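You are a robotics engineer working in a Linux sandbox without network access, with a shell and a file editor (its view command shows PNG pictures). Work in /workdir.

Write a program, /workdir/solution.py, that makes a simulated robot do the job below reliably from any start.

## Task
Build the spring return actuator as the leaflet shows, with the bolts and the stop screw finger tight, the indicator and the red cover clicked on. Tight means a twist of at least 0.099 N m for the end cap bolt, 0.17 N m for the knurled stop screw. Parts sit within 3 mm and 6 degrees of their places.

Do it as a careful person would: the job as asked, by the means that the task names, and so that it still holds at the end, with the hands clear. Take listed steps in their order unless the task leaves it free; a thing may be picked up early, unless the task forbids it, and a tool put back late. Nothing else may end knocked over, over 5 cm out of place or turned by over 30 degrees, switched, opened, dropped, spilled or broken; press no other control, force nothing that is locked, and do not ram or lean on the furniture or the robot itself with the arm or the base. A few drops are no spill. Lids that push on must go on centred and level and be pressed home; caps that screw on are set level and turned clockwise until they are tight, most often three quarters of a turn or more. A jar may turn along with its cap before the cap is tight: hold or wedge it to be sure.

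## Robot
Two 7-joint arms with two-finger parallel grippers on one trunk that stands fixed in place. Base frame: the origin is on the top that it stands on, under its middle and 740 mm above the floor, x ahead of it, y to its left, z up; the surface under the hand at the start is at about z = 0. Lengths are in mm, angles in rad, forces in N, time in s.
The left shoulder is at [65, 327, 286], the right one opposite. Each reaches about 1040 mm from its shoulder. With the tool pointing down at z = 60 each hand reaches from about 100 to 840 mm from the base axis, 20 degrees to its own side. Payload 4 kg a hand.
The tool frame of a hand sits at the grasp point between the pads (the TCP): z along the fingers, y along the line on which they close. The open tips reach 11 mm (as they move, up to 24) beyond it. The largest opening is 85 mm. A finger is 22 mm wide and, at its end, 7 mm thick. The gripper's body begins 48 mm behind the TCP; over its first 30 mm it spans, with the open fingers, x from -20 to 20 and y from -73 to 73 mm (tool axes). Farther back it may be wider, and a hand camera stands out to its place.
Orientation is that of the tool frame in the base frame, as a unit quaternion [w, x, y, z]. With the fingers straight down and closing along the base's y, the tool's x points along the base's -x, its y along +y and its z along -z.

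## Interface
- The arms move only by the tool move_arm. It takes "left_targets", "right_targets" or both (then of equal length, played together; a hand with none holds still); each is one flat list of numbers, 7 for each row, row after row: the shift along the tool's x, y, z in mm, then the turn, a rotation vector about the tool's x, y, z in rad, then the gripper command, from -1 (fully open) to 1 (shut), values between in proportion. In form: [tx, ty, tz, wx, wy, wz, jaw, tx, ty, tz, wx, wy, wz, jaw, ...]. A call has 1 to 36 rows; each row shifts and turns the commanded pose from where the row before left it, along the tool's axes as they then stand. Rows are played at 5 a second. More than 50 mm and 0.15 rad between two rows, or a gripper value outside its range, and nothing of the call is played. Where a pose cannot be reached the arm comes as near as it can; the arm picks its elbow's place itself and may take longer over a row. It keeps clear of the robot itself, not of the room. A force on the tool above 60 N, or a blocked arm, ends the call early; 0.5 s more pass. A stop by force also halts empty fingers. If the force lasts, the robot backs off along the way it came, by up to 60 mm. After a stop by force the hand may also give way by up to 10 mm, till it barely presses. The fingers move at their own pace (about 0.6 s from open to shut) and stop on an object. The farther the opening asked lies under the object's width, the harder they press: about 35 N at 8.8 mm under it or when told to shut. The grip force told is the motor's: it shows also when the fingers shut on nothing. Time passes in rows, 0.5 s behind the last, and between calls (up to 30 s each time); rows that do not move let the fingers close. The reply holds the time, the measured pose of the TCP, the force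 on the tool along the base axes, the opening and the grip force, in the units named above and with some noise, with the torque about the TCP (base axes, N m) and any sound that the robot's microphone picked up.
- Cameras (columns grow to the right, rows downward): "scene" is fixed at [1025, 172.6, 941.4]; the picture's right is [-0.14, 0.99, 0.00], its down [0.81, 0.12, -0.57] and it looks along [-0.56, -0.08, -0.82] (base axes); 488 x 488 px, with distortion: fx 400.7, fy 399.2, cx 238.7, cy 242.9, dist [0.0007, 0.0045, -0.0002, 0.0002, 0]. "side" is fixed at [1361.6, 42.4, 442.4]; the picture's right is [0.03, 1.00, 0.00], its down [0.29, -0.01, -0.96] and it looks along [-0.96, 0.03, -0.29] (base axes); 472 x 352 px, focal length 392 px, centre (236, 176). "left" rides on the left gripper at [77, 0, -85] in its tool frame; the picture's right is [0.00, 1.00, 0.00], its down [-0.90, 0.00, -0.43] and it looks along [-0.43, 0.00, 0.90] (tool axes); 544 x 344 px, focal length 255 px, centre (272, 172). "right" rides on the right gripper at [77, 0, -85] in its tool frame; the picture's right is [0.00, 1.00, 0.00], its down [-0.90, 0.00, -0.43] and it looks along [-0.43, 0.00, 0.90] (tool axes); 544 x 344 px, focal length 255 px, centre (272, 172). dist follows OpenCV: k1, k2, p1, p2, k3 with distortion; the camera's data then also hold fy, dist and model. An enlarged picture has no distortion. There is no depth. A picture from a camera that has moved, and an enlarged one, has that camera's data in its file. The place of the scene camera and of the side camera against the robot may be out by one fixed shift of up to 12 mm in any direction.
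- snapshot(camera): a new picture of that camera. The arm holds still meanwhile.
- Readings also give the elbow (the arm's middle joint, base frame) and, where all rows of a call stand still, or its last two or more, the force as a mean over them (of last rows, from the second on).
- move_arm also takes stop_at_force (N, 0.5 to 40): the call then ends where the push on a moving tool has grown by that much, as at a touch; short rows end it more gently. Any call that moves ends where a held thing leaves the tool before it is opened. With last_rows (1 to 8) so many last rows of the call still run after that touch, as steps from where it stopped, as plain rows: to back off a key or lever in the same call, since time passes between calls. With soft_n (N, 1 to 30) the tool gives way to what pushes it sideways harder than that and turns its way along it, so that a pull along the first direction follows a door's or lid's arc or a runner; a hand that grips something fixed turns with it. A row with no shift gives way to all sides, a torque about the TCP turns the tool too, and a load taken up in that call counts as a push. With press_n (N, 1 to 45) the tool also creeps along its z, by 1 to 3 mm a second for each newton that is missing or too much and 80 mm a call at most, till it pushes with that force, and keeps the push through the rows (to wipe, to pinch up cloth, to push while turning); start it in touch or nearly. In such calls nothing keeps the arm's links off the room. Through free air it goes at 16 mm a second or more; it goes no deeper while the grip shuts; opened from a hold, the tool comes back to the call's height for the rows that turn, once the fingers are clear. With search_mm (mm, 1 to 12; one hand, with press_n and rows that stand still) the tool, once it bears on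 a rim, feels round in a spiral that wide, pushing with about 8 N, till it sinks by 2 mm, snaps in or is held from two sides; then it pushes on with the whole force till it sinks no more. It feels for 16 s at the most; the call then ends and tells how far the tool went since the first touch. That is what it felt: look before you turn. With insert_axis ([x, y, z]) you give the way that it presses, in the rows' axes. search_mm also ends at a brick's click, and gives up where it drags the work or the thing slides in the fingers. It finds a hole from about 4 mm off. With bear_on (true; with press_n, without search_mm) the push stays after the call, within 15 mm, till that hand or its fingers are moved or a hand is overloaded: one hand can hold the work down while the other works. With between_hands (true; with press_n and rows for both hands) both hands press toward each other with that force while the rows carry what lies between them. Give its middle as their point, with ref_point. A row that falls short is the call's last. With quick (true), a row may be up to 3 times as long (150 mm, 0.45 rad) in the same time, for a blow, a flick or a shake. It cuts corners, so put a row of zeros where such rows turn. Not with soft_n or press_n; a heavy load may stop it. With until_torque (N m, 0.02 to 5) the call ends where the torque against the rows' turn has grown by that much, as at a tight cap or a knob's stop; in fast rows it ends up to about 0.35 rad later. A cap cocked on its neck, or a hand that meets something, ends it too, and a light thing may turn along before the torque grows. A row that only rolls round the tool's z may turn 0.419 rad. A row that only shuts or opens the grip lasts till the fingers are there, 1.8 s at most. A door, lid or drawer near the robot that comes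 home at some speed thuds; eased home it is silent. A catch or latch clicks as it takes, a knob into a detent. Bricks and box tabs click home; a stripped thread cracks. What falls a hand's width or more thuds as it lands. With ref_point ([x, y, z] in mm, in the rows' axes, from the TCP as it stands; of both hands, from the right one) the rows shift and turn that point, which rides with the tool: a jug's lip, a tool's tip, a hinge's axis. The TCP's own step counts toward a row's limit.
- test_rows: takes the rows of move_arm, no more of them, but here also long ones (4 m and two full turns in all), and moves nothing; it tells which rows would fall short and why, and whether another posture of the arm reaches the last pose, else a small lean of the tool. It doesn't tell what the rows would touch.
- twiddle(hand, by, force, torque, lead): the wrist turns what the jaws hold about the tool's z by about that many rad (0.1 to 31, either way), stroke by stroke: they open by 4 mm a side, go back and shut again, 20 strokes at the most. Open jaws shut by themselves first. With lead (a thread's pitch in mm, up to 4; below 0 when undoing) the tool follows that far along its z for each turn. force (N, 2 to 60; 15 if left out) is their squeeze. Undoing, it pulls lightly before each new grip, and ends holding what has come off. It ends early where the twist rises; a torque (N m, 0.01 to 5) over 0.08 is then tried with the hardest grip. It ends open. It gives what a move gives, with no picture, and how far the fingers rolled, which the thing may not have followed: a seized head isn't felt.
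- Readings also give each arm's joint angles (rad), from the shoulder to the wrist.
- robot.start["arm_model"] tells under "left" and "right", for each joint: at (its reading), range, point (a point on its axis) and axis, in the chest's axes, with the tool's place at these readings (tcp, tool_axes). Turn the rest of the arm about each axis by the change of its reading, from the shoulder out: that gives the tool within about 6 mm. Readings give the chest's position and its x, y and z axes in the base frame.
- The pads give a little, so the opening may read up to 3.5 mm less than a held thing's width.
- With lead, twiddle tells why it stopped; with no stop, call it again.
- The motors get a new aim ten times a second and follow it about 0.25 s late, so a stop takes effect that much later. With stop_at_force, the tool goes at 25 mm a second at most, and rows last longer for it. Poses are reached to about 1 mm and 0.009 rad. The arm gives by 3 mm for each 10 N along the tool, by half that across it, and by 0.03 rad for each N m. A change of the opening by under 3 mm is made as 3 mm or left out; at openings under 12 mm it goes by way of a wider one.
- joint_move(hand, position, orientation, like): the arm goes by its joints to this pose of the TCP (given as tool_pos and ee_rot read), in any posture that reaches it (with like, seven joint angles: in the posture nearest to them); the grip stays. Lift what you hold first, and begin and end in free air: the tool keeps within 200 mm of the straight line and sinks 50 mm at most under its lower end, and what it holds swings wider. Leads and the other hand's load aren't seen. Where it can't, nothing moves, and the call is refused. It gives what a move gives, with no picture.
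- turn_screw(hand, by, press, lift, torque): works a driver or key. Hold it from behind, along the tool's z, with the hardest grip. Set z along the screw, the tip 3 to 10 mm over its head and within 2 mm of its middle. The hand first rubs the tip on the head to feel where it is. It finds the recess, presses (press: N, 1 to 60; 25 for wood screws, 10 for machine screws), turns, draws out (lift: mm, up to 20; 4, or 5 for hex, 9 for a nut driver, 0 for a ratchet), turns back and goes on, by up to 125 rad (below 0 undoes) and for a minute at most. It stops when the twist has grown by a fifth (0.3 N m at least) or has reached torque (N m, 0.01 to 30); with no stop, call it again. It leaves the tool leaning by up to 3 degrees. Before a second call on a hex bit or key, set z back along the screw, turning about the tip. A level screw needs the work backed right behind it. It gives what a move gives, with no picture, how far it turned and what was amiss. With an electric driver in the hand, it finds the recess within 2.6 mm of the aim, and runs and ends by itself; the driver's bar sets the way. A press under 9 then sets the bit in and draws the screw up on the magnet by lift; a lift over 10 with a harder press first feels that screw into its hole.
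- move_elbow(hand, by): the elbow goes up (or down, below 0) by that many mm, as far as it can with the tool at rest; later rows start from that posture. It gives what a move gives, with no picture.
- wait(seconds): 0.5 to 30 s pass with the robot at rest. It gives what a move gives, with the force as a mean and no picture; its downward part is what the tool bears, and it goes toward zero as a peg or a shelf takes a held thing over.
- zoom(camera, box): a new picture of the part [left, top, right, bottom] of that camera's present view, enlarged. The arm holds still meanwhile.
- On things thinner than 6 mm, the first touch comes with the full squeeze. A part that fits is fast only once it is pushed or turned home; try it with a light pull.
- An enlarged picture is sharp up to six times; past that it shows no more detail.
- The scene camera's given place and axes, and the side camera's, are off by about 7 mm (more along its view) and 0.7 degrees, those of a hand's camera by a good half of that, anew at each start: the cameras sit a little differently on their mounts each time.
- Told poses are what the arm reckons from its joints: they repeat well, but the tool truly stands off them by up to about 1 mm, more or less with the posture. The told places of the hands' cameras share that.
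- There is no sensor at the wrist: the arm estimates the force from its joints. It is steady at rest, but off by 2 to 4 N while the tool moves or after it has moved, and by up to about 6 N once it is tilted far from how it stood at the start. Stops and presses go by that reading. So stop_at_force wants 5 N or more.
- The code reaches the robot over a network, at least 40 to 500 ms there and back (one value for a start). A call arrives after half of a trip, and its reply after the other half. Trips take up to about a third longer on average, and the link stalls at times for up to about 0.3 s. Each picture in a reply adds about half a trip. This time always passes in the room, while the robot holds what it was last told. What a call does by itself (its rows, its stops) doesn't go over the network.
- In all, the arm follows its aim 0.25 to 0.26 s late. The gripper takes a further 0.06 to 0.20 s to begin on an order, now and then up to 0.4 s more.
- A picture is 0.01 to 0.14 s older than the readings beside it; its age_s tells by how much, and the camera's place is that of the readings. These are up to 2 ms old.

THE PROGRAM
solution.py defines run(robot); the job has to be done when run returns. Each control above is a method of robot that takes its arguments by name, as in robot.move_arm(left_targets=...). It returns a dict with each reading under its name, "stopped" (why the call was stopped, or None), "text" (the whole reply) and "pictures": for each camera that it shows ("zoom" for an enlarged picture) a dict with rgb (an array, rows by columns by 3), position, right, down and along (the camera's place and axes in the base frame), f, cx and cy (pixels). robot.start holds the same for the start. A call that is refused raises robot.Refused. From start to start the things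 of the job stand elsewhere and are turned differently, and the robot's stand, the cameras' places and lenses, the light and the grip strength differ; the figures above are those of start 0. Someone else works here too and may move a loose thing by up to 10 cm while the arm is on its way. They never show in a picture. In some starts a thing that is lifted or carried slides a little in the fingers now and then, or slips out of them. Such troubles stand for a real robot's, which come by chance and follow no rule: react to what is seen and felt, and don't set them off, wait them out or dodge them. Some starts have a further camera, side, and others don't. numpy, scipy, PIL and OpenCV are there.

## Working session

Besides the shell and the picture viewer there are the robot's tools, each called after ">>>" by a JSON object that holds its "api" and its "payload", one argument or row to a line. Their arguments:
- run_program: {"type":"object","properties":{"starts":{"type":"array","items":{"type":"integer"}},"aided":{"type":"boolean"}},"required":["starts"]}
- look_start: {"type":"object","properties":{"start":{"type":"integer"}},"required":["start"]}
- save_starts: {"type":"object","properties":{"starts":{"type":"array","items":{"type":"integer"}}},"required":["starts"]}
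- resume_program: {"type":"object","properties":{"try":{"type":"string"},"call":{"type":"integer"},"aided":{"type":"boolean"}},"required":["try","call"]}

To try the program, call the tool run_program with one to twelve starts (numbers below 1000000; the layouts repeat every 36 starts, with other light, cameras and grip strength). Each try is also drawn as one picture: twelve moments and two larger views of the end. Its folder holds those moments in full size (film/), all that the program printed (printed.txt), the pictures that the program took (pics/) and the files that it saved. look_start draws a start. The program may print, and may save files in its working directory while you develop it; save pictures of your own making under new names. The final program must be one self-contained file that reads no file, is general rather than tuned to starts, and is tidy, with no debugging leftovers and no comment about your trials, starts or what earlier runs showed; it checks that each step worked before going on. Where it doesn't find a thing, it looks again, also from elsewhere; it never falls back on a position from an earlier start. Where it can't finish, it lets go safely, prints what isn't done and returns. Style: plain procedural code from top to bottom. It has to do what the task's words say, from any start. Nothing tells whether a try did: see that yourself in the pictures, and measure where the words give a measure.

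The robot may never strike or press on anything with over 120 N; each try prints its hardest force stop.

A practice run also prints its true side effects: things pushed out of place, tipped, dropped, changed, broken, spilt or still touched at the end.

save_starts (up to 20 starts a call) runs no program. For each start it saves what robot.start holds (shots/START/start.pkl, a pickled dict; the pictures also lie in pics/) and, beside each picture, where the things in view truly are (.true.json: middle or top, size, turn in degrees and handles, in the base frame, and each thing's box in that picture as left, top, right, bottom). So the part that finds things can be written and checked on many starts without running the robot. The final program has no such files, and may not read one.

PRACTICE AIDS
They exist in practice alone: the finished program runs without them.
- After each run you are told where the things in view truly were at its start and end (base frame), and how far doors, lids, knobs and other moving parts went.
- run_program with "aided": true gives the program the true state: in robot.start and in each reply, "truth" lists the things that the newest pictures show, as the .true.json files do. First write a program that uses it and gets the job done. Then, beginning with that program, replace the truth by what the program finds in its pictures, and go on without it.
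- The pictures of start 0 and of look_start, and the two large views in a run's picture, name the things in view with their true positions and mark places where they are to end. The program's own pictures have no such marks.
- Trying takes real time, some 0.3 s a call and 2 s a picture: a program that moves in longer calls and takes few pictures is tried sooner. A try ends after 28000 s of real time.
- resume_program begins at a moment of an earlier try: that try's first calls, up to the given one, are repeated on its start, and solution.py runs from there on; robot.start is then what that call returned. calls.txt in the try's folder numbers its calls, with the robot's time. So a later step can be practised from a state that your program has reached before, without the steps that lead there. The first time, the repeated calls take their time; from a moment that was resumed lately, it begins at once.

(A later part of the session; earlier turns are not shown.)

```bash
cd /workdir && cat src/30_vision.py src/40_motion.py
```

```text
# ---------------------------------------------------------------- pictures and outlines

def place_camera(pic, error):
    """Puts a picture's camera where it truly is: its told place, corrected by the calibration."""
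    pic["at"], pic["axes"] = compose(pic["told"], (error[:3], turn(error[3:])))


def picture(raw, error=np.zeros(6), fingers=()):
    U, _, Vt = np.linalg.svd(np.column_stack([raw["right"], raw["down"], raw["along"]]))
    pic = {"rgb": raw["rgb"].astype(np.float32), "told": (vec(*raw["position"]), U @ Vt), "f": raw["f"],
           "centre": vec(raw["cx"], raw["cy"]) - 0.5, "fingers": list(fingers), "slopes": {}}
    place_camera(pic, error)
    return pic


def project(pic, X):
    Y = (X - pic["at"]) @ pic["axes"]
    return Y[..., :2] / np.maximum(Y[..., 2:], 1.0) * pic["f"] + pic["centre"]


def rays(pic, uv):
    xy = (np.asarray(uv, float) - pic["centre"]) / pic["f"]
    return np.concatenate([xy, np.ones_like(xy[..., :1])], -1) @ pic["axes"].T


def on_level(pic, uv, z):
    d = rays(pic, uv)
    return pic["at"] + d * (z - pic["at"][2]) / d[..., 2:]


def inside(pic, uv, margin=0):
    height, width = pic["rgb"].shape[:2]
    return (uv.min(-1) >= margin) & (uv[..., 0] <= width - 1 - margin) & (uv[..., 1] <= height - 1 - margin)


def sample(image, uv):
    uv = np.asarray(uv, np.float32)
    flat = uv.reshape(-1, 2)
    padded = np.concatenate([flat, np.zeros((-len(flat) % 256, 2), np.float32)]).reshape(-1, 256, 2)
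    values = cv2.remap(image, padded, None, cv2.INTER_LINEAR, borderMode=cv2.BORDER_REPLICATE)
    return values.reshape(-1, *image.shape[2:])[:len(flat)].reshape(uv.shape[:-1] + image.shape[2:])


def slopes(pic, blur):
    """The colour structure tensor (xx, xy, yy) of a picture, evened out between dark and bright."""
    blur = round(float(blur) * 2) / 2
    if blur not in pic["slopes"]:
        smooth = cv2.GaussianBlur(np.sqrt(pic["rgb"] + 12) * 22, (0, 0), max(blur, 0.7))
        gx, gy = (cv2.Sobel(smooth, cv2.CV_32F, dx, 1 - dx) * max(blur, 1.0) / 8 for dx in (1, 0))
        pic["slopes"][blur] = np.dstack([(gx * gx).mean(2), (gx * gy).mean(2), (gy * gy).mean(2)])
    return pic["slopes"][blur]


def outline(form, pose, pic, blockers=()):
    """Points on the edges of a thing that a picture can show, and their directions, in the thing's own frame."""
    eye = (pic["at"] - pose[0]) @ pose[1]
    points, tangents = [form["points"]], [form["tangents"]]
    for z0, z1, r in form["steps"]:
        if z1 - z0 > 2.5 and np.hypot(*eye[:2]) > 2 * r:
            z = np.linspace(z0 + form["bevel"], z1 - form["bevel"], max(2, int((z1 - z0) / form["spacing"])))
            for side in (-1, 1):
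                foot = r * heading(azimuth(eye) + side * np.degrees(np.arccos(r / np.hypot(*eye[:2]))))
                points.append(foot + np.outer(z, EZ))
                tangents.append(np.tile(EZ, (len(z), 1)))
    if form["tube"]:
        middle, along = form["skin"], np.cross(EZ, form["skin"]) / form["tube"][0]
        across = np.cross(along, eye - middle)
        across *= form["tube"][1] / 2 / np.linalg.norm(across, axis=1)[:, None]
        points += [middle + across, middle - across]
        tangents += [along, along]
    points, tangents = np.concatenate(points), np.concatenate(tangents)
    X = points @ pose[1].T + pose[0]
    seen = inside(pic, project(pic, X), 3) & ~hidden(form, pose, X, pic["at"])
    for other, other_pose in [*pic["fingers"], *blockers]:
        seen &= ~hidden(other, other_pose, X, pic["at"])
    return points[seen], tangents[seen]


def traced(pic, pose, points, tangents):
    """Where outline points fall in a picture, the normals there, and the pixels to a millimetre."""
    X = points @ pose[1].T + pose[0]
    uv = project(pic, X)
    along = project(pic, X + 0.1 * tangents @ pose[1].T) - uv
    normal = along[:, ::-1] * (1, -1) / (np.linalg.norm(along, axis=1)[:, None] + 1e-9)
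    return uv, normal, pic["f"] / np.maximum((X - pic["at"]) @ pic["axes"][:, 2], 1.0)


def across_edge(tensor, normal):
    nx, ny = normal[..., 0], normal[..., 1]
    return tensor[..., 0] * nx * nx + 2 * tensor[..., 1] * nx * ny + tensor[..., 2] * ny * ny


def agreement(pic, uv, normal, blur):
    """From -1 to 1: how well the picture's edges run as the outline does."""
    tensor = sample(slopes(pic, blur), uv)
    total = tensor[..., 0] + tensor[..., 2]
    return (2 * across_edge(tensor, normal) - total) / (total + 16.0)


def nearest_edges(pic, uv, normal, reach):
    """How far along each normal the likeliest edge lies (pixels), and a weight for it."""
    steps = np.linspace(-1, 1, 21) * (reach + 1)
    tensor = sample(slopes(pic, max(1.0, min(reach / 5, 2.5))), uv[:, None] + steps[:, None] * normal[:, None])
    across = across_edge(tensor, normal[:, None])
    strength = np.sqrt(np.maximum(across, 0))
    left, mid, right = strength[:, :-2], strength[:, 1:-1], strength[:, 2:]
    aligned = (across > 0.8 * (tensor[..., 0] + tensor[..., 2]))[:, 1:-1]
    worth = np.where((mid >= left) & (mid > right) & aligned, mid ** 2 / (mid ** 2 + 12.0), 0)
    best = np.argmax(worth * mid ** 0.25 * np.exp(-0.8 * (steps[1:-1] / reach) ** 2), axis=1)
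    at = np.arange(len(uv)), best
    fine = 0.5 * (left[at] - right[at]) / np.minimum(left[at] - 2 * mid[at] + right[at], -1e-6)
    return steps[1:-1][best] + np.clip(fine, -0.5, 0.5) * (steps[1] - steps[0]), worth[at]


def freedom(shifts=(), turns=()):
    """The ways a pose may be off: shifts (mm) and turns (degrees), each as long as its likely error."""
    return np.array([[*s, 0, 0, 0] for s in shifts] + [[0, 0, 0, *np.radians(t)] for t in turns], float)


def nudged(pose, twist, centre):
    R = turn(twist[3:])
    return centre + R @ (pose[0] - centre) + twist[:3], R @ pose[1]


def fit_together(members, pics, free, reach=2.0, blockers=(), centre=None):
    """Draws a rigid group of (form, pose) onto the edges in the pictures.

    Gives the first one's pose, and the share of the outline in sight that lies on an edge.
    """
    x, share, centre = np.zeros(len(free)), 0.0, members[0][1][0] if centre is None else centre
    for rounds, span in enumerate(np.geomspace(max(reach, 0.4), 0.3, 7)):
        if rounds in (0, 3):
            now = [(form, nudged(pose, x @ free, centre)) for form, pose in members]
            outlines = [[outline(form, pose, pic, [*blockers, *now[:k], *now[k + 1:]])
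                         for k, (form, pose) in enumerate(now)] for pic in pics]
        A, b, weights, fits = [], [], [], []
        for pic, seen in zip(pics, outlines):
            X = np.concatenate([points @ pose[1].T + pose[0] - centre for (points, _), (_, pose) in zip(seen, members)])
            along = np.concatenate([tangents @ pose[1].T for (_, tangents), (_, pose) in zip(seen, members)])
            if len(X) < 8:
                continue
            group, tried = (nudged((centre, np.eye(3)), x @ free, centre),
                            [nudged((centre, np.eye(3)), x @ free + way * 1e-3, centre) for way in free])
            uv, normal, scale = traced(pic, group, X, along)
            pixels = max(span * np.median(scale), 1.5)
            offset, weight = nearest_edges(pic, uv, normal, pixels)
            A.append(np.column_stack([((project(pic, X @ R.T + p) - uv) * normal).sum(1) * 1e3
                                      for p, R in tried]) / pixels)
            b.append(offset / pixels)
            weights.append(weight)
            fits.append(np.clip(2 * weight, 0, 1) * (np.abs(offset) < 0.75 * pixels))
        if not A:
            return members[0][1], 0.0
        A, b, weights = np.concatenate(A), np.concatenate(b), np.concatenate(weights)
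        share, step = float(np.concatenate(fits).mean()), np.zeros(len(free))
        for _ in range(5):
            w = weights / (1 + ((b - A @ step) / 0.4) ** 2) ** 2
            step = np.linalg.solve((A.T * w) @ A + np.eye(len(free)), (A.T * w) @ b - x)
        x += step
    return nudged(members[0][1], x @ free, centre), share


def fit(form, pose, pics, free, reach=2.0, blockers=(), centre=None):
    return fit_together([(form, pose)], pics, free, reach, blockers, centre)


def scan(form, poses, pics, ways, reach, blockers=(), points_used=150):
    """Tries each pose at a grid of shifts along two ways; gives (score, pose) for each, best first."""
    step = max(0.8, reach / 8)
    side = np.arange(-np.ceil(reach / step), np.ceil(reach / step) + 1) * step
    shifts = (side[:, None, None] * ways[0] + side[None, :, None] * ways[1]).reshape(-1, 3)
    found = []
    for pose in poses:
        total, count = np.zeros(len(shifts)), 0
        for pic in pics:
            points, tangents = outline(form, pose, pic, blockers)
            if len(points) < 8:
                continue
            keep = np.unique(np.linspace(0, len(points) - 1, points_used).astype(int))
            _, normal, scale = traced(pic, pose, points[keep], tangents[keep])
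            uv = project(pic, points[keep] @ pose[1].T + pose[0] + shifts[:, None])
            score = agreement(pic, uv, normal, np.clip(0.45 * step * np.median(scale), 1, 5)) * inside(pic, uv)
            total, count = total + score.mean(1) * len(points), count + len(points)
        found.append((total.max() / max(count, 1), moved(pose, shifts[total.argmax()])))
    return sorted(found, key=lambda entry: -entry[0])


def likeness(rgb, colour):
    """From 0 to 1: how much pixels look like one of the COLOURS."""
    a, b, tolerance, least, most = COLOURS[colour]
    logs = np.log(rgb * S["gain"].astype(np.float32) + 8)
    off = ((np.clip(logs[..., ::2] - logs[..., 1:2], -1, 1) - np.float32([a, b])) ** 2).sum(-1)
    bright = np.log(np.exp(logs).mean(-1) / 128)
    return np.exp(-0.5 * (off / tolerance ** 2) ** 2) * np.clip(0.5 + 4 * np.minimum(bright - least, most - bright), 0, 1)


def silhouette(pic, solids):
    """Where the solids, each a (form, pose), fall in a picture."""
    mask = np.zeros(pic["rgb"].shape[:2], np.uint8)
    for form, pose in solids:
        for corners in form["hulls"]:
            X = corners @ pose[1].T + pose[0]
            X = X[(X - pic["at"]) @ pic["axes"][:, 2] > 15]
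            if len(X) > 2:
                cv2.fillConvexPoly(mask, cv2.convexHull(np.clip(project(pic, X), -8000, 8000).astype(np.int32)), 1)
    return cv2.dilate(mask, np.ones((3, 3), np.uint8)).astype(np.float32)


def shoot(box):
    """An enlarged picture of a part of the hand camera's view."""
    raw = call("zoom", camera=HAND, box=[float(edge) for edge in box])["pictures"]["zoom"]
    return picture(raw, S["camera_error"], [(hand_form(round(opening(HAND))), tool(HAND))])


def look(point, radius):
    """A picture of what lies within a radius of a point, as large as it can be had."""
    camera = compose(compose(tool(HAND), S["view"]["mount"]), (S["camera_error"][:3], turn(S["camera_error"][3:])))
    x, y, depth = (point - camera[0]) @ camera[1]
    size, scale = S["view"]["size"], S["view"]["f"] / max(depth, 40)
    half = size / 2 * np.clip(2 * radius * scale / size[1], 1 / 5, 1)
    centre = np.clip(size / 2 + vec(x, y) * scale, half, size - half)
    return shoot([*(centre - half), *(centre + half)])


# ---------------------------------------------------------------- getting about

FAR = 40.0  # gaps wider than this are not told apart
POSTS = [(shape([(0, 110, 52), (110, 900, 22)]), (np.zeros(3), np.eye(3)))] + [
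    (shape([(0, 400, 52)]), (place * (1, 1, 0), np.eye(3))) for place in SHOULDER.values()]
REST = {"left": (vec(400, 500, 400), tool_down(300)), "right": (vec(300, -720, 380), tool_down(300))}


@functools.lru_cache(None)
def hand_form(width):
    """Boxes round the fingers and their links at an opening, in the tool frame; the pads come first."""
    tip, inner, outer = tip_reach(width), width / 2, 63 + 0.11 * width
    knuckle = inner + 31
    rows = [(11, inner, inner + 6.5, tip - 40, tip), (7, inner + 6.5, inner + 12.5, tip - 40, tip - 8),
            (15, inner, 0.75 * knuckle + 0.25 * outer, tip - 62, tip - 40),
            (20, 0, 0.35 * knuckle + 0.65 * outer, tip - 80, tip - 62), (20, 0, outer, -105, tip - 80)]
    return shape(solids=[((-x, min(side * y0, side * y1), z0), (x, max(side * y0, side * y1), z1))
                         for x, y0, y1, z0, z1 in rows for side in (-1, 1)])


@functools.lru_cache(None)
def hand_balls(width):
    """Middles and radii of balls that cover the hand, its camera and the wrist."""
    fittings = [(vec(64, -14, -124), vec(100, 14, -86)), (vec(-53, -18, -124), vec(-30, 18, -86)),
                (vec(30, -48, -168), vec(78, 48, -140))]
    balls = [(0, 0, -z, 42) for z in range(135, 320, 30)]
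    for k, (lo, hi) in enumerate(hand_form(width)["boxes"] + fittings):
        spacing, radius = ((5.5, 0), (7.5, 0), (16, 4.5))[min(k // 2, 2)]
        grid = np.stack(np.meshgrid(*[np.linspace(a, b, int(np.ceil((b - a) / spacing)) + 1)
                                      for a, b in zip(lo, hi)]), -1).reshape(-1, 3)
        balls += [(*p, radius) for p in grid[((grid == lo) | (grid == hi)).any(1)]]
    return np.array(balls, float)


def others(*left_out):
    """The shapes and poses of all known things but these."""
    return [(FORMS[thing["kind"]], thing["pose"]) for thing in S["things"] if all(thing is not out for out in left_out)]


def gaps(X, radii, obstacles):
    """For each set of balls, its gap to the bench and to each obstacle."""
    found = [np.minimum((X[..., 2] - S["bench"] - radii).min(-1), FAR)]
    for form, pose in obstacles + POSTS:
        near = ((X - pose[0]) ** 2).sum(-1) < (form["size"] + radii + FAR) ** 2
        gap = np.full(X.shape[:-1], FAR)
        if near.any():
            gap[near] = distance(form, pose, X[near]) - np.broadcast_to(radii, near.shape)[near]
        found.append(gap.min(-1))
    return np.stack(found, -1)


def hand_gaps(poses, width, obstacles, load=None):
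    """The gaps of the hand at each pose, with the thing that it holds (form, pose in the tool frame)."""
    balls = hand_balls(round(width))
    if load:
        skin = load[0]["skin"][::max(1, len(load[0]["skin"]) // 80)] @ load[1][1].T + load[1][0]
        balls = np.concatenate([balls, np.column_stack([skin, np.full(len(skin), 2.0)])])
    return gaps(np.array([balls[:, :3] @ R.T + p for p, R in poses]), balls[:, 3], obstacles)


def forearm_gap(hand, postures_tried):
    X = np.array([np.linspace(*arm_points(hand, joints)[:2], 9) for joints in postures_tried])
    return gaps(X, np.full(9, 50.0), others()).min()


def held_load(hand):
    held = S["held"] if hand == HAND else None
    return held and (FORMS[held["kind"]], held["in_hand"])


def nearest_posture(hand, pose, joints):
    found = postures(hand, pose)
    return min(found, key=lambda entry: entry[0] + 3 * np.sum((entry[1] - joints) ** 2))[1] if found else None


def joint_route(hand, start, end):
    """The postures to pass on a move by the joints, or None where it would come too near anything."""
    way = np.linspace(start, end, 25)
    poses = [arm_points(hand, joints)[2] for joints in way]
    wanted = np.minimum(8 + 4 * np.minimum(np.arange(25), np.arange(25)[::-1]), 24)
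    if (hand_gaps(poses, opening(hand), others(), held_load(hand)).min(1) < wanted).any():
        return None
    if forearm_gap(hand, way[::2]) < 5:
        return None
    places = np.array([pose[0] for pose in poses])
    for stride in (24, 12, 8, 6):
        legs = [places[k:k + stride + 1] for k in range(0, 24, stride)]
        if all(np.linalg.norm(leg - np.linspace(leg[0], leg[-1], len(leg)), axis=1).max() < 140
               and leg[:, 2].min() > min(leg[0, 2], leg[-1, 2]) - 30 for leg in legs):
            return list(way[stride::stride])
    return None


def checked(reply):
    """Raises where a move through free air was cut short."""
    if reply["stopped"]:
        raise Trouble(f"a move was cut short ({reply['stopped']})")
    return reply


def travel(hand, goal):
    """Takes the tool to a pose in free air, as low over the bench as is safe."""
    start, now = S["aim"][hand], joint_angles(hand)
    found = postures(hand, goal)
    if not found:
        raise Trouble("a pose is out of reach")
    joints = min(found, key=lambda entry: entry[0] + 0.1 * np.abs(entry[1] - now).max())[1]
    rises = (0, 30, 60, 100, 150, 210, 280, 350)
    for first, last in sorted(((a, b) for a in rises for b in rises), key=lambda pair: 1.2 * pair[0] + pair[1]):
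        up, down = moved(start, EZ * first), moved(goal, EZ * last)
        ends = nearest_posture(hand, up, now) if first else now, nearest_posture(hand, down, joints)
        if ends[0] is None or ends[1] is None or np.abs(ends[1] - joints).max() > 1.5:
            continue
        route = joint_route(hand, *ends)
        if route is None:
            continue
        if first:
            checked(line(hand, up))
            route = joint_route(hand, joint_angles(hand), ends[1]) or route
        for passed in route[:-1]:
            checked(by_joints(hand, arm_points(hand, passed)[2], passed))
        reply = checked(by_joints(hand, down, route[-1]))
        return checked(line(hand, goal)) if last else reply
    raise Trouble("no clear way leads to a pose")


def view_pose(point, az, lean, away):
    """The tool pose from which the hand's camera looks at a point from so far away."""
    R = tool_down(az, lean)
    return point - R @ (CAMERA_PLACE + CAMERA_AXIS * away), R


def can_stand(pose):
    found = postures(HAND, pose)
    return (bool(found) and found[0][0] < 6 and hand_gaps([pose], 85, others()).min() > 20
            and forearm_gap(HAND, [found[0][1]]) > 10)


def stand_at(pose):
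    """Goes to a pose for taking pictures, and opens the fingers out of their way."""
    travel(HAND, pose)
    if opening(HAND) < 80:
        set_jaws(HAND, 85)


def begin(robot):
    S.clear()
    S.update(robot=robot, now={key: value for key, value in robot.start.items() if key != "pictures"}, heard="",
             things=[], held=None, bench=0.0, camera_error=np.zeros(6), jaw=dict.fromkeys(SHOULDER, -1.0))
    S["aim"] = {hand: tool(hand) for hand in SHOULDER}
    pic = picture(robot.start["pictures"][HAND])
    S["view"] = {"mount": compose(inverse(tool(HAND)), pic["told"]), "f": pic["f"],
                 "size": vec(*pic["rgb"].shape[1::-1])}
```

```bash
cd /workdir && cat src/50_find.py src/55_look.py
```

```text
# ---------------------------------------------------------------- finding things

CELL = 2.0  # mm to a cell of the bench's maps
WHOLE_BENCH = vec(-80, -420), vec(900, 640)
GREYS = ("dark", "metal", "white")


def standing(things):
    """The things that can hide others: all but the flat holders."""
    return [thing for thing in things if thing["kind"] == "foot" or KINDS[thing["kind"]][1] != "dark"]


def colour_maps(colour, pics, region):
    """Gives a function for the map, at a height, of how far the pictures agree on a colour that nothing known explains."""
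    layers, size = [], tuple(np.ceil((region[1] - region[0]) / CELL).astype(int).tolist())
    for pic in pics:
        alike, unlike = [*pic["fingers"], *POSTS], []
        for thing in standing(S["things"]):
            own = KINDS.get(thing["kind"], (0, "metal"))[1]
            same = own == colour or (own in GREYS and colour in GREYS) or thing["kind"] in ("body", "leaflet")
            (alike if same else unlike).append((FORMS[thing["kind"]], thing["pose"]))
        free = 1 - silhouette(pic, alike)
        like = likeness(cv2.GaussianBlur(pic["rgb"], (0, 0), 0.8), colour) * free
        layers.append(np.dstack([like, np.maximum(free * (1 - silhouette(pic, unlike)), like)]))

    @functools.lru_cache(24)
    def level(z):
        total = np.zeros((size[1], size[0], 2), np.float32)
        for pic, layer in zip(pics, layers):
            K = np.array([[pic["f"], 0, pic["centre"][0]], [0, pic["f"], pic["centre"][1]], [0, 0, 1]])
            H = K @ pic["axes"].T @ np.column_stack([CELL * EX, CELL * EY, vec(*region[0], z) - pic["at"]])
            warped = cv2.warpPerspective(layer, H, size, flags=cv2.INTER_LINEAR | cv2.WARP_INVERSE_MAP)
            total += warped * (H[2, 0] * np.arange(size[0]) + H[2, 1] * np.arange(size[1])[:, None] + H[2, 2] > 0)[..., None]
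        return (total[..., 0] + 0.1) / (total[..., 1] + 0.3)

    return level


def resting_poses(kind, up, lift):
    """The poses, over the bench's origin, of a thing that rests with a given side up, turned every way."""
    form, period = FORMS[kind], KINDS[kind][2]
    R = frame(up, EX + 0.01 * EY if abs(up[2]) > 0.99 else EZ).T
    z = S["bench"] + lift - (form["corners"] @ up).min()
    span, step = period if abs(up[2]) > 0.99 else 360, 15 if form["size"] < 100 else 5
    return [(z * EZ, about(EZ, yaw) @ R) for yaw in range(0, max(span, 1), step)]


def halo(form, R):
    """Points round a thing, level with its core, at which its colour has ended."""
    if len(form["halo"]):
        return form["halo"]
    outward = np.concatenate([circle(r, 12) for r in (8, 12, 16, 21)]) @ R
    X = (form["core"][:, None] + outward).reshape(-1, 3)
    X = X[np.abs(distance(form, (np.zeros(3), np.eye(3)), X) - 7) < 2]
    return X[np.argsort(np.arctan2(*(X @ R.T).T[:2]))][np.linspace(0, len(X) - 1, 16).astype(int)]


def votes(kind, pics, region, wanted):
    """The likeliest poses of a kind of thing by its colour alone, a few for each way in which it can rest."""
    form, level, found = FORMS[kind], colour_maps(KINDS[kind][1], pics, region), []
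    pad = int(form["size"] / CELL) + 15
    for up, lift in [(up, lift) for up, lifts in KINDS[kind][3] for lift in lifts]:
        poses, padded, best, which = resting_poses(kind, up, lift), {}, np.float32(-1), 0
        core, rim = form["core"], halo(form, poses[0][1])
        marks, weights = np.concatenate([core, rim]), [1 / len(core)] * len(core) + [-0.9 / len(rim)] * len(rim)
        for k, pose in enumerate(poses):
            vote = 0
            for (x, y, z), weight in zip(marks @ pose[1].T + pose[0], weights):
                z, column, row = 3 * round(z / 3), pad + round(x / CELL), pad + round(y / CELL)
                if z not in padded:
                    padded[z] = np.pad(level(z) - 1 / 3, pad)
                vote = vote + weight * padded[z][row:row - 2 * pad, column:column - 2 * pad]
            best, which = np.maximum(best, vote), np.where(vote > best, k, which)
        smooth = cv2.GaussianBlur(best, (0, 0), 1.5)
        rows, columns = np.nonzero((smooth == ndimage.maximum_filter(smooth, 9)) & (best > 0.08))
        peaks = [(smooth[row, column], moved(poses[which[row, column]], vec(*region[0], 0) + CELL * vec(column, row, 0)))
                 for row, column in zip(rows, columns)]
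        peaks = (peak for peak in sorted(peaks, key=lambda peak: -peak[0]) if not overlaps(kind, peak[1]))
        found += itertools.islice(peaks, wanted)
    return found


def in_sight(kind, pose, pic, blockers):
    """Which of a thing's core points a picture shows, and where."""
    X = FORMS[kind]["core"] @ pose[1].T + pose[0]
    uv = project(pic, X)
    seen = inside(pic, uv, 2)
    for form, other in [*pic["fingers"], *blockers] if seen.any() else ():
        seen &= ~hidden(form, other, X, pic["at"])
    return seen, uv


def colour_share(kind, pose, pics, blockers):
    """How much of a thing at this pose has its colour in the pictures."""
    likes = []
    for pic in pics:
        seen, uv = in_sight(kind, pose, pic, blockers)
        likes += list(likeness(sample(pic["rgb"], uv), KINDS[kind][1])[seen])
    return float(np.mean(likes)) if likes else 0.0


def blockers_near(pose, *left_out):
    """The shapes that may hide a part of a thing at this pose."""
    return [(FORMS[thing["kind"]], thing["pose"]) for thing in S["things"] if all(thing is not out for out in left_out)
            and np.linalg.norm(thing["pose"][0] - pose[0]) < 2 * FORMS[thing["kind"]]["size"] + 60]


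def spun(pose, degrees, axis=EZ):
    return pose[0], about(axis, degrees) @ pose[1]


def overlaps(kind, pose):
    """Whether a thing at this pose would stand where a known one does."""
    X = FORMS[kind]["core"] @ pose[1].T + pose[0]
    if KINDS[kind][1] == "dark":
        X[:, 2] = S["bench"] + 2
    return any((distance(FORMS[thing["kind"]], thing["pose"], X) < 0.5).mean() > 0.2 for thing in S["things"])


def hovers(kind, pose):
    """How far a thing at this pose is from anything that could bear it."""
    X = np.concatenate([FORMS[kind]["skin"], FORMS[kind]["corners"]]) @ pose[1].T + pose[0]
    return gaps(X, np.zeros(len(X)), others()).min()


def examine(kind, pose, pics):
    """Draws a rough pose onto the pictures; gives (score, pose)."""
    form, blockers = FORMS[kind], blockers_near(pose)
    shown = [in_sight(kind, pose, pic, blockers)[0].mean() for pic in pics]
    pics = [pics[k] for k in sorted(range(len(pics)), key=lambda k: -shown[k] * pics[k]["f"] ** 0.2)[:6] if shown[k] > 0.2]
    if not pics or colour_share(kind, pose, pics, blockers) < 0.15:
        return 0.0, pose
    span = max(KINDS[kind][2], 1) if abs(pose[1][2, 2]) > 0.99 else 360
    step = min(15, 280 / np.linalg.norm((form["skin"] @ pose[1].T)[:, :2], axis=1).max())
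    turns = np.arange(0, span, step) if span < 52 * step else (step * np.arange(-3, 4) + vec(0, 180)[:, None]).ravel()
    rough = scan(form, [spun(pose, turn_by) for turn_by in turns], pics[:3], (EX, EY), 6.0, blockers, 80)
    loose = 5 if kind == "piston" else 0.3
    free = freedom([3 * EX, 3 * EY, (3 if kind in ("piston", "body") else 0.3) * EZ], [loose * EX, loose * EY, 4 * EZ])
    found = []
    for _, pose in rough[:2]:
        pose, share = fit(form, pose, pics, free, 2.5, blockers)
        share *= min(1.0, colour_share(kind, pose, pics, blockers) / 0.5)
        found.append((share * (0.6 if kind != "piston" and hovers(kind, pose) > 3 else 1), pose))
    return max(found, key=lambda entry: entry[0])


def detect(kind, pics, wanted, region=WHOLE_BENCH):
    """Adds to the known things up to so many of a kind that the pictures show; gives those."""
    added, seen = [], [(*examine(kind, pose, pics), vote) for vote, pose in votes(kind, pics, region, wanted + 2)]
    for score, pose, vote in sorted(seen, key=lambda entry: -entry[0] * min(entry[2], 0.6)):
        if score > 0.25 and len(added) < wanted and not overlaps(kind, pose):
            added.append({"kind": kind, "pose": pose, "fitted": False})
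            S["things"].append(added[-1])
    return added


def known(kind):
    return [thing for thing in S["things"] if thing["kind"] == kind]


def missing(kind):
    return KINDS[kind][0] - len(known(kind))


def forget(thing):
    S["things"] = [other for other in S["things"] if other is not thing]


def adjust_camera(pics):
    """Finds the body's place and the camera's error from pictures of the body's top; tells whether that worked."""
    body, marks = S["body"], np.concatenate([BOLT_PLACES + BODY_TOP * EZ, circle(39, 4, BODY_TOP + 5)])
    seen, top = [], body["pose"][0] + BODY_TOP * EZ
    for pic in pics:
        sight = frame(top - pic["at"], EX + 0.1 * EY)
        tries = [moved(body["pose"], sight[:, 2] * depth) for depth in range(-20, 21, 4)]
        pose = scan(FORMS["body"], tries, [pic], sight.T, 14)[0][1]
        for reach in (3.0, 1.2):
            pose, share = fit(FORMS["body"], pose, [pic], freedom(np.eye(3) * 4, np.eye(3) * 1.5), reach, centre=top)
        if share > 0.65:
            seen.append((pic, project(pic, marks @ pose[1].T + pose[0])))
    if len(seen) < 4:
        return False

    def misfit(x):
        pose = nudged(body["pose"], vec(*x[6:9], 0, 0, x[9]), body["pose"][0])
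        errors = [x[:3] / 4, x[3:6] / 0.008, x[6:9] / 20]
        for pic, uv in seen:
            place_camera(pic, x[:6])
            off = (project(pic, marks @ pose[1].T + pose[0]) - uv) * np.linalg.norm(top - pic["at"]) / pic["f"]
            errors += [off.mean(0) / 0.25, (off - off.mean(0)).ravel() / 0.08]
        return np.concatenate(errors)

    x = least_squares(misfit, np.concatenate([S["camera_error"], np.zeros(4)]), loss="soft_l1",
                      x_scale=vec(1, 1, 1, 0.005, 0.005, 0.005, 1, 1, 1, 0.005)).x
    S["camera_error"] = x[:6]
    body["pose"] = nudged(body["pose"], vec(*x[6:9], 0, 0, x[9]), body["pose"][0])
    S["bench"] = body["pose"][0][2]
    for pic in pics:
        place_camera(pic, x[:6])
    return True


# ---------------------------------------------------------------- looking round

# Places (x, y) of the camera high over the bench and the side that it faces from; the second lot is for what is missed.
STATIONS = ([(700, 200, 315), (502, -5, 315), (290, -215, 315), (220, 195, 225)],
            [(150, -170, 270), (330, 60, 20), (480, 330, 0), (780, 400, 330), (620, 80, 260)])
# Azimuth, lean and distance of the views of the body's top by which the camera is calibrated.
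CALIBRATION_VIEWS = ([(225, 0, 190), (270, -20, 300), (315, 25, 200), (0, -25, 180), (45, 0, 190), (80, -15, 260),
                      (340, 5, 170)], [(250, 10, 220), (295, -10, 170), (20, 15, 240), (60, -25, 200)])


def overview(pose):
    """The whole view from a pose, then four enlarged quarters of what the fingers leave free of it."""
    if not can_stand(pose):
        return []
    stand_at(pose)
    size = S["view"]["size"]
    corners = [size * (x, y) for x in (1 / 12, 1 / 2) for y in (0, 5 / 12)]
    return [shoot([0, 0, *size])] + [shoot([*corner, *(corner + size * 5 / 12)]) for corner in corners]


def look_round(stations):
    """Pictures of the whole bench, taken from high enough to pass over whatever stands on it."""
    unseen = {"kind": "unseen", "pose": (np.zeros(3), np.eye(3))}
    S["things"].append(unseen)
    try:
        if np.linalg.norm(tool("right")[0] - REST["right"][0]) > 30:
            travel("right", REST["right"])
        if known("body"):
            forget(unseen)
        return [pic for x, y, az in stations
                for pic in overview((vec(x, y, 420) - tool_down(az) @ CAMERA_PLACE, tool_down(az)))]
    finally:
        forget(unseen)


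def balance_colours(pics):
    """Takes the light's colour from the brown of the bench."""
    grid = np.array([(x, y, 0) for x in range(100, 700, 20) for y in range(-200, 400, 20)], float)
    rgb = np.concatenate([sample(pic["rgb"], project(pic, grid))[inside(pic, project(pic, grid))] for pic in pics])
    brown = rgb[(rgb[:, 0] > 1.2 * rgb[:, 2]) & (rgb[:, 1] > rgb[:, 2]) & (rgb[:, 0] > rgb[:, 1])]
    S["gain"] = BENCH_COLOUR / np.median(brown if len(brown) > 200 else rgb, axis=0)


def calibrate():
    """Looks at the body's top from several sides; tells whether its place and the camera's error came out."""
    pics = []
    for views in CALIBRATION_VIEWS:
        top = S["body"]["pose"][0] + BODY_TOP * EZ
        for pose in (view_pose(top, *view) for view in views):
            if can_stand(pose):
                stand_at(pose)
                pics.append(look(top, 75))
        if adjust_camera(pics) and adjust_camera(pics):
            return True
    return False


def in_body(point, R=np.eye(3)):
    return compose(S["body"]["pose"], (vec(*point), R))


def side_hole_share(turned, pics):
    """How well the pictures show the side hole where it would be with the body turned by so much."""
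    hole = compose(spun(S["body"]["pose"], turned), (vec(0, -48, SHAFT_HEIGHT), frame(-EY, EX)))
    facing = [pic for pic in pics if angle_between(pic["at"] - hole[0], hole[1][:, 2]) < 70]
    return fit(FORMS["side hole"], hole, facing, freedom(0.3 * np.eye(3)), 1.5)[1]


def find_side_hole(pics):
    """Turns the body's frame so that its -y points out of the side hole."""
    for turned in sorted(range(0, 360, 90), key=lambda turned: -side_hole_share(turned, pics)):
        out = spun(S["body"]["pose"], turned)[1] @ -EY
        hole = S["body"]["pose"][0] + 48 * out + SHAFT_HEIGHT * EZ
        for pose in (view_pose(hole, azimuth(out) + aside, 20, 200) for aside in (0, 25, -25)):
            if can_stand(pose):
                stand_at(pose)
                if side_hole_share(turned, [look(hole, 40)]) > 0.35:
                    S["body"]["pose"] = spun(S["body"]["pose"], turned)
                    return
    raise Trouble("the body's side hole was not found")


def survey():
    """Finds the body, calibrates the camera on it, and finds everything else on the bench."""
    pics = []
    for stations in STATIONS:
        pics += look_round(stations)
        if not known("body"):
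            balance_colours(pics)
            S["things"] = []
            if not detect("body", pics[::5], 1):
                continue
            S["body"] = known("body")[0]
            detect("leaflet", pics[::5], 1)
            if not calibrate():
                S["things"] = []
                continue
            for pic in pics:
                place_camera(pic, S["camera_error"])
            find_side_hole(pics)
            S["things"] = [S["body"], {"kind": "foot", "pose": S["body"]["pose"]}]
        for kind in filter(missing, KINDS):
            detect(kind, pics[::5] if kind == "leaflet" else pics, missing(kind))
        if not any(map(missing, KINDS)):
            break
    if not known("body"):
        raise Trouble("the body was not found")


def search(kind, near=None):
    """Looks for a part that isn't where it was: first round a point, then all over the bench."""
    if near is not None:
        spot = vec(*near[:2], S["bench"])
        views = [view_pose(spot, az, lean, 380) for lean in (-15, 0) for az in (315, 50, 230, 0, 270, 100)]
        pics = [pic for pose in itertools.islice(filter(can_stand, views), 3) for pic in overview(pose)]
        for thing in detect(kind, pics, 1, (spot[:2] - 180, spot[:2] + 180)):
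            return thing
    pics = []
    for stations in STATIONS:
        pics += look_round(stations)
        for thing in detect(kind, pics, 1):
            return thing
    raise Trouble(f"no {kind} was found")


def middle_of(kind, pose):
    return pose[0] + pose[1] @ FORMS[kind]["middle"]


def close_pictures(thing, count=2, leans=(-10, 5, 20)):
    """Pictures of a thing from places where it shows well, each from another side."""
    form, pose, blockers = FORMS[thing["kind"]], thing["pose"], blockers_near(thing["pose"], thing) + POSTS
    X, middle = form["skin"][::max(1, len(form["skin"]) // 50)] @ pose[1].T + pose[0], middle_of(thing["kind"], pose)
    options, pics = [], []
    for az, lean, away in itertools.product(range(15, 360, 30), leans, (150, 220, 320)):
        view = view_pose(middle, az, lean, away + form["radius"])
        for cost, joints in postures(HAND, view)[:1]:
            eye = view[0] + view[1] @ CAMERA_PLACE
            covered = np.any([hidden(*blocker, X, eye) for blocker in blockers], axis=0).mean()
            options.append((cost + 10 * covered + away / 120 - lean / 40, joints, view, eye))
    for _ in range(count):
        options.sort(key=lambda option: option[0] + 0.7 * np.abs(option[1] - joint_angles(HAND)).max())
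        for _, _, view, eye in itertools.islice((option for option in options if can_stand(option[2])), 1):
            stand_at(view)
            pics.append(look(middle, form["radius"] + 12))
            options = [option for option in options if angle_between(option[3] - middle, eye - middle) > 35]
    return pics


def refit(thing, pose, pics, free, reach):
    """Draws a pose of a thing onto close pictures; gives (score, pose)."""
    kind, blockers = thing["kind"], blockers_near(pose, thing)
    pose, share = fit(FORMS[kind], pose, pics, free, reach, blockers, middle_of(kind, pose))
    return share * min(1.0, colour_share(kind, pose, pics, blockers) / 0.4), pose


def settled(kind, pose):
    """The pose set exactly into the way of resting that it is near, if the thing has a flat or round side to rest on."""
    for up, _ in KINDS[kind][3] if kind != "piston" else ():
        axis = pose[1][:, 2]
        lean = angle_between(axis, EZ) - angle_between(up, EZ)
        if abs(lean) < 6:
            R = turn(np.cross(axis, EZ) / max(np.hypot(*axis[:2]), 1e-9) * np.radians(lean))
            middle = middle_of(kind, pose)
            return middle + R @ (pose[0] - middle), R @ pose[1]
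    return pose


def telling(thing, poses, pics, marks, colour, wanted):
    """Of poses with much the same outline, the one whose marks best show, or best lack, a colour."""
    def evidence(pose):
        X, likes = marks @ pose[1].T + pose[0], []
        for pic in pics:
            uv = project(pic, X)
            seen = inside(pic, uv, 2)
            for blocker in [(FORMS[thing["kind"]], pose), *pic["fingers"], *blockers_near(pose, thing)]:
                seen &= ~hidden(*blocker, X, pic["at"])
            likes += list(likeness(sample(pic["rgb"], uv), colour)[seen] - 0.5)
        return np.sum(likes) / (len(likes) + len(marks) / 2) * (1 if wanted else -1)

    return max(poses, key=evidence)


def inspect(thing):
    """Looks closely at a loose part, and finds it anew where it has gone. Gives the part, with its exact pose."""
    kind = thing["kind"]
    for _ in range(4):
        hides_rack = kind == "piston" and thing["pose"][1][2, 2] > 0.9
        pics = close_pictures(thing, 4, (20, 30)) if hides_rack else close_pictures(thing)
        forget(thing)
        score, thing["pose"] = examine(kind, thing["pose"], pics)
        if score > 0.3:
            if hides_rack:
                poses = [spun(thing["pose"], turned, thing["pose"][1][:, 2]) for turned in range(0, 360, 60)]
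                thing["pose"] = telling(thing, poses, pics, RACK_MARKS, "metal", True)
            if kind == "indicator":
                poses = [(thing["pose"][0], thing["pose"][1] @ about(EY, flip) @ about(EZ, turned))
                         for flip in (0, 180) for turned in range(0, 180, 10)]
                thing["pose"] = telling(thing, poses, pics, BAR_MARKS, "yellow", False)
            spin = [4 * thing["pose"][1][:, 2]] if KINDS[kind][2] else []
            free_score, free_pose = refit(thing, thing["pose"], pics, freedom(2 * np.eye(3), 3 * np.eye(3)), 2.0)
            score, pose = refit(thing, settled(kind, free_pose), pics, freedom(2 * np.eye(3), [3 * EZ, *spin]), 1.2)
            thing["score"], thing["pose"] = (score, pose) if score > free_score - 0.08 else (free_score, free_pose)
            S["things"].append(thing)
            note("inspected", kind, thing["pose"], round(score, 2), round(free_score, 2))
            return thing
        thing = search(kind, thing["pose"][0])
    raise Trouble(f"the {kind} could not be made out")
```

```bash
cd /workdir && cat src/60_grasp.py
```

```text
# ---------------------------------------------------------------- taking and putting down

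# How each part is handled. It is gripped across a width that it has over a stretch of its axis, the fingers reaching
# down to one of its lows. It first meets the assembly at entry mm from its place and is let go short mm from it,
# after a push of so many newtons. Its turn about its axis is right every key degrees; 0 stands for any.
Job = collections.namedtuple("Job", "width stretch lows entry short push key")
JOBS = {
    "pinion": Job(17.6, (18, 51), (22.5,), 94, 14, 0, 0),
    "bush": Job(33.4, (0.5, 11), (1.9,), 40, 0, 30, 0),
    "collar": Job(29.4, (-4, 4), (-3.1,), 18, 0, 30, 0),
    "indicator": Job(37.4, (-8, 8), (-7,), 10, 0, 42, 180),
    "piston": Job(16, (0, 16), (2,), 71, 0, 25, 360),
    "spring": Job(15.6, (-19, 19), (8, 2, -4), 32, 0, 0, 0),
    "seal": Job(4.6, (-2.3, 2.3), (-2.8,), 32, 5.5, 0, 0),
    "end cap": Job(29.6, (36, 52), (38.5,), 28, 0, 30, 90),
    "bolt": Job(13, (0, 10), (-1.5, -4.5), 50, 7.4, 0, 0),
    "washer": Job(21.6, (-1.5, 1.5), (-1.2, -0.6), 3, 1, 0, 0),
    "stop screw": Job(21.6, (0, 12.6), (0, -5), 29, 9, 0, 0),
    "cover": Job(27.8, (0, 17), (7, 3), 13, 0, 42, 0),
}
TWO_WAY = ("collar", "spring", "washer", "seal")  # the same from both ends
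SPINS = range(0, 360, 15)
SPUN = {spin: about(EZ, spin) for spin in SPINS}
STEEPEST = 56  # degrees by which the hand may lean


def hold_pose(kind, tilt, past, low, flip, spin):
    """The tool's pose in a part's frame: tilted off the axis, its tips past it and its lowest corner at low."""
    R = about(EY, tilt) @ frame(-EZ, heading(flip))
    tip = vec(-past, 0, low + 11 * np.sin(np.radians(tilt)))
    if kind == "seal":
        R, tip = about(EX, -15) @ R, vec(0, FORMS[kind]["tube"][0] - 0.7, low)
    return compose((np.zeros(3), about(EZ, spin)), (tip - R[:, 2] * tip_reach(JOBS[kind].width), R))


def hold_sorts(kind, anywhere):
    """The ways to grip a part, but for the spin about its axis, as (cost, way): by how well the pads bear on it."""
    job, sorts = JOBS[kind], []
    if kind == "seal":
        return [(0.0, (0, 0, job.lows[0], flip)) for flip in (0, 180)]
    z, length = np.linspace(*job.stretch, 40), job.stretch[1] - job.stretch[0]
    lows = (*job.lows, job.stretch[0] - 6, job.stretch[0] - 14) if anywhere else job.lows
    for tilt, past, low in itertools.product((0, 10, 20, 30, 40, 50, 60, 70, 80, 90, 110, 130), (-2, 0, 2.5, 5, 8), lows):
        sine, cosine = np.sin(np.radians(tilt)), np.cos(np.radians(tilt))
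        above = z - low - 11 * sine
        depth, aside = past * sine + above * cosine, past * cosine - above * sine
        bearing = np.mean(np.clip(depth / min(5, length / 2), 0, 1) * np.clip((11 - np.abs(aside)) / 2, 0, 1)) * length
        sorts.append((bearing, (past * cosine / 8) ** 2 + 0.3 * lows.index(low), (tilt, past, low)))
    ample = min(max(sort[0] for sort in sorts), 18 if kind == "pinion" else 9)
    return [(cost + 8 * max(0, 1 - bearing / ample) ** 2, (*way, flip))
            for bearing, cost, way in sorts if bearing > 0.4 * ample for flip in (0, 180)]


def backed(pose, by):
    """A tool pose drawn back along its fingers."""
    return moved(pose, -by * pose[1][:, 2])


def crowding(poses, width, obstacles):
    """A cost for how little room the hand has at these poses."""
    gap = hand_gaps(poses, width, obstacles).min(0)
    things, posts = gap[:-len(POSTS)], gap[-len(POSTS):]
    if things.min() < 0.3 or posts.min() < 8:
        return np.inf
    return np.sum((np.maximum(0, 7 - things) / 5) ** 2) + np.sum((np.maximum(0, 35 - posts) / 12) ** 2)


def stance(poses):
    """A cost for the arm's posture at the first of these poses and for its lean there, and its joint angles."""
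    found = postures(HAND, poses[0])
    if not found or not all(postures(HAND, pose) for pose in poses[1:]) or forearm_gap(HAND, [found[0][1]]) < 5:
        return np.inf, None
    return 0.5 * found[0][0] + (angle_between(poses[0][1][:, 2], -EZ) / 35) ** 2, found[0][1]


def best_delivery(thing, hold, goals, out):
    """The cheapest of the goals for a part in a given hold, as (cost, tool pose, joint angles)."""
    best, tried = (np.inf, None, None), []
    for pose in (compose(goal, hold) for goal in goals):
        if angle_between(pose[1][:, 2], -EZ) < STEEPEST:
            tried.append((*stance([pose, moved(pose, out(JOBS[thing["kind"]].entry + 20))]), pose))
    for cost, joints, pose in sorted(tried, key=lambda entry: entry[0]):
        if cost < best[0]:
            poses = [moved(pose, out(2)), backed(moved(pose, out(2)), 15), backed(pose, 45), moved(pose, out(25))]
            cost += crowding(poses, JOBS[thing["kind"]].width + 3, others(thing))
            best = min(best, (cost, pose, joints), key=lambda entry: entry[0])
    return best


def best_approach(thing, pose):
    """The cost of gripping a part at a tool pose, with the opening to come in with and the joint angles."""
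    width, (cost, joints) = JOBS[thing["kind"]].width, stance([pose, backed(pose, 80), moved(pose, 50 * EZ)])
    if cost < np.inf:
        cost += crowding([pose, moved(pose, 15 * EZ), moved(pose, 50 * EZ)], width, others(thing)) / 2
    if cost == np.inf:
        return cost, None, None
    X = FORMS[thing["kind"]]["core"] @ thing["pose"][1].T + thing["pose"][0]
    eye = compose(backed(pose, 25), (CAMERA_PLACE, np.eye(3)))[0]
    cost += 2 * np.any([hidden(*blocker, X, eye) for blocker in others(thing)], axis=0).mean()
    way = [backed(pose, by) for by in (0, 12, 30, 55, 80)]
    tight, spare = min((crowding(way, width + spare, others()) + (14 - spare) / 10, spare) for spare in (14, 8))
    return cost + tight, width + spare, joints


def plan_grasp(thing, goals, out, anywhere=False):
    """The best grip for taking a part to one of the goals, which it nears from the side that out(mm) leads to.

    Gives the part's pose, the tool's pose in its frame, the opening to come in with and the goal; or None.
    """
    kind, job, (place, R) = thing["kind"], JOBS[thing["kind"]], thing["pose"]
    ends = [R, R @ about(EX, 180)] if kind in TWO_WAY else [R]
    if not KINDS[kind][2]:
        ends = [frame(end[:, 2], EZ if abs(end[2, 2]) < 0.99 else S["body"]["pose"][1][:, 0]) for end in ends]
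    options, goal_lean = [], angle_between(goals[0][1][:, 2], EZ)
    for (cost, way), end, spin in itertools.product(hold_sorts(kind, anywhere), ends, SPINS):
        ahead, aside, upward = end[2] @ SPUN[spin]
        lean = np.degrees(np.arccos(np.clip(np.sin(np.radians(way[0])) * ahead + np.cos(np.radians(way[0])) * upward, -1, 1)))
        if max(lean, abs(goal_lean - way[0])) < STEEPEST:
            cost += (aside / 0.3) ** 2 + ((wrap(spin - 30, 60) / 12) ** 2 if kind == "bolt" else 0)
            options.append((cost + (lean / 35) ** 2, ((goal_lean - way[0]) / 35) ** 2, cost, way, end, spin))
    best, deliveries, patience = (np.inf, None), {}, 120
    for so_far, to_come, cost, way, end, spin in sorted(options, key=lambda option: option[0] + option[1]):
        if so_far + to_come > min(best[0] - 0.3, 12) or patience <= 0:
            break
        key = (*way, spin % job.key if job.key else 0)
        if key not in deliveries:
            deliveries[key] = best_delivery(thing, hold_pose(kind, *key), goals, out)
        delivery, there, far_joints = deliveries[key]
        if so_far + delivery < best[0] - 0.3:
            hold = hold_pose(kind, *way, spin)
            approach, width, joints = best_approach(thing, compose((place, end), hold))
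            patience -= best[0] < 4
            if approach < np.inf:
                cost += approach + delivery + 0.2 * np.abs(joints - far_joints).max()
                grasp = {"pose": (place, end), "hold": hold, "opening": width, "goal": compose(there, inverse(hold))}
                best = min(best, (cost, dict(grasp, cost=cost, way=(*way, spin))), key=lambda entry: entry[0])
    return best[1]


def centred(kind, hold):
    """A part's pose in the tool frame once the closing fingers have drawn it to their middle."""
    place, R = inverse(hold)
    if kind == "seal":
        wall = place + R @ (FORMS[kind]["tube"][0] * unit(hold[0] * (1, 1, 0)))
        return place - wall[1] * EY, R
    gripped = np.mean(JOBS[kind].stretch) * EZ
    level = frame(R[:, 2] * (1, 0, 1), R[:, 0])
    return (place + R @ gripped) * (1, 0, 1) - level @ gripped, level


def holding():
    """Whether the fingers stand as wide as the part that they should hold."""
    return S["held"] is not None and -3.8 < opening(HAND) - JOBS[S["held"]["kind"]].width < 3


def held_pose():
    return compose(tool(HAND), S["held"]["in_hand"])


def seen_in_hand(reach):
    """The held part's pose in the tool frame as the camera shows it, with a score."""
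    thing, (_, R) = S["held"], tool(HAND)
    kind, pose = thing["kind"], compose(held_pose(), thing["bias"])
    pic = look(middle_of(kind, pose), FORMS[kind]["radius"] + 10)
    down, _, across = frame(R[:, 1], -EZ).T[[0, 2, 1]]
    free = freedom([3 * down, 0.5 * across], [4 * R[:, 1]] + [3 * pose[1][:, 2]] * bool(JOBS[kind].key))
    pads = tool(HAND)[0] + R[:, 2] * (tip_reach(opening(HAND)) - 6)
    pose, share = fit(FORMS[kind], pose, [pic], free, reach, blockers_near(pose), pads)
    return compose(inverse(tool(HAND)), pose), share


def check_hold():
    """Makes sure that the part is still held, and allows for it if it has slid in the fingers."""
    thing = S["held"]
    if not holding():
        raise Trouble(f"the {thing['kind']} is no longer in the fingers")
    seen, share = seen_in_hand(3.0)
    seen = compose(seen, inverse(thing["bias"]))
    slide = compose(inverse(thing["in_hand"]), seen)
    note("slide", thing["kind"], slide[0], np.degrees(rotvec(slide[1])), round(share, 2), round(thing["share"], 2))


def still_there(thing, pics):
    """Sets a part's place by the pictures taken on the way down to it; raises where they don't show it there."""
    kind, blockers = thing["kind"], blockers_near(thing["pose"], thing)
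    pics = [pic for pic in pics if in_sight(kind, thing["pose"], pic, blockers)[0].mean() > 0.3]
    if pics:
        _, pose = refit(thing, thing["pose"], pics, freedom([2 * EX, 2 * EY], [2 * EZ]), 2.0)
        score = refit(thing, pose, pics[-1:], freedom([0.3 * EX, 0.3 * EY]), 1.0)[0]
        note("hover", kind, pose[0] - thing["pose"][0], round(score, 2), round(thing["score"], 2))
        if score < 0.45 * thing["score"] or np.linalg.norm(middle_of(kind, pose) - middle_of(kind, thing["pose"])) > 4:
            raise Trouble(f"the {kind} is not where it was")
        thing["pose"] = pose


def come_down(thing, hold, width):
    """Brings the open fingers round a part, looking at it on the way."""
    set_jaws(HAND, width)
    travel(HAND, backed(compose(thing["pose"], hold), 80))
    pics = []
    for back in (80, 25):
        if back < 80:
            checked(line(HAND, backed(compose(thing["pose"], hold), back), step=20))
        pics.append(look(middle_of(thing["kind"], thing["pose"]), FORMS[thing["kind"]]["radius"] + 10))
        still_there(thing, pics)
    pose = compose(thing["pose"], hold)
    line(HAND, backed(pose, 18), pose, step=5, stop_at_force=10)
    if np.linalg.norm(tool(HAND)[0] - pose[0]) > 3:
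        raise Trouble(f"the fingers met something on their way to the {thing['kind']}")


def take(thing, grasp):
    """Grips a part and lifts it."""
    thing["pose"] = grasp["pose"]
    come_down(thing, grasp["hold"], grasp["opening"])
    set_jaws(HAND, 0)
    thing["in_hand"] = centred(thing["kind"], compose(inverse(thing["pose"]), tool(HAND)))
    thing["bias"], S["held"] = (np.zeros(3), np.eye(3)), thing
    if not holding():
        S["held"] = None
        set_jaws(HAND, grasp["opening"])
        raise Trouble(f"the fingers did not close on the {thing['kind']}")
    forget(thing)
    seen, thing["share"] = seen_in_hand(1.5)
    thing["bias"] = compose(inverse(thing["in_hand"]), seen)
    note("bias", thing["kind"], thing["bias"][0], np.degrees(rotvec(thing["bias"][1])), opening(HAND))
    checked(line(HAND, moved(S["aim"][HAND], 20 * EZ), moved(S["aim"][HAND], 50 * EZ), step=15))


def let_go():
    """Opens the fingers, draws them back, and counts the part among the things that stand about."""
    thing = S["held"]
    thing["pose"], S["held"] = held_pose(), None
    S["things"].append(thing)
    set_jaws(HAND, JOBS[thing["kind"]].width + 6)
    line(HAND, backed(S["aim"][HAND], 20), backed(S["aim"][HAND], 45), step=15)


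def put_down(pose):
    """Lowers the held part on to the bench, or a holder, at a pose and lets go of it."""
    there = compose(pose, inverse(S["held"]["in_hand"]))
    travel(HAND, moved(there, 45 * EZ))
    checked(line(HAND, moved(there, 15 * EZ)))
    line(HAND, moved(there, -3 * EZ), step=3, stop_at_force=6)
    let_go()


def free_spots(thing):
    """Places on the bench among the holders where there is most room for a part."""
    anchors = [other["pose"][0] for other in S["things"] if other["kind"] == "foot" or KINDS[other["kind"]][1] == "dark"]
    spots = np.array([a + (b - a) * share for a, b in itertools.combinations(anchors, 2)
                      for share in np.arange(0.2, 0.85, 0.1)]) * (1, 1, 0) + S["bench"] * EZ
    room = np.min([distance(form, pose, spots + 3 * EZ) - 0.3 * (form["size"] > 100) * 100
                   for form, pose in others(thing) + POSTS], axis=0)
    chosen = []
    for spot in spots[np.argsort(-room)]:
        if all(np.linalg.norm(spot - other) > 60 for other in chosen):
            chosen.append(spot)
    return chosen[:3]


def set_up(thing):
    """Puts a part that can't be gripped for its job down elsewhere, lying as it is best taken or else on its side."""
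    kind = thing["kind"]
    for up, spot in itertools.product((KINDS[kind][3][0][0], EX), free_spots(thing)):
        rest = resting_poses(kind, up, 0)[0]
        goals = [(spot * (1, 1, 0) + rest[0], about(EZ, yaw) @ rest[1] @ about(EZ, spin))
                 for yaw in range(0, 360, 30) for spin in ((0,) if KINDS[kind][2] or abs(up[2]) > 0.99 else (0, 90, 180, 270))]
        grasp = plan_grasp(thing, goals, lambda by: by * EZ, anywhere=True)
        if grasp:
            take(thing, grasp)
            return put_down(grasp["goal"])
    raise Trouble(f"the {kind} can't be gripped where it lies")
```

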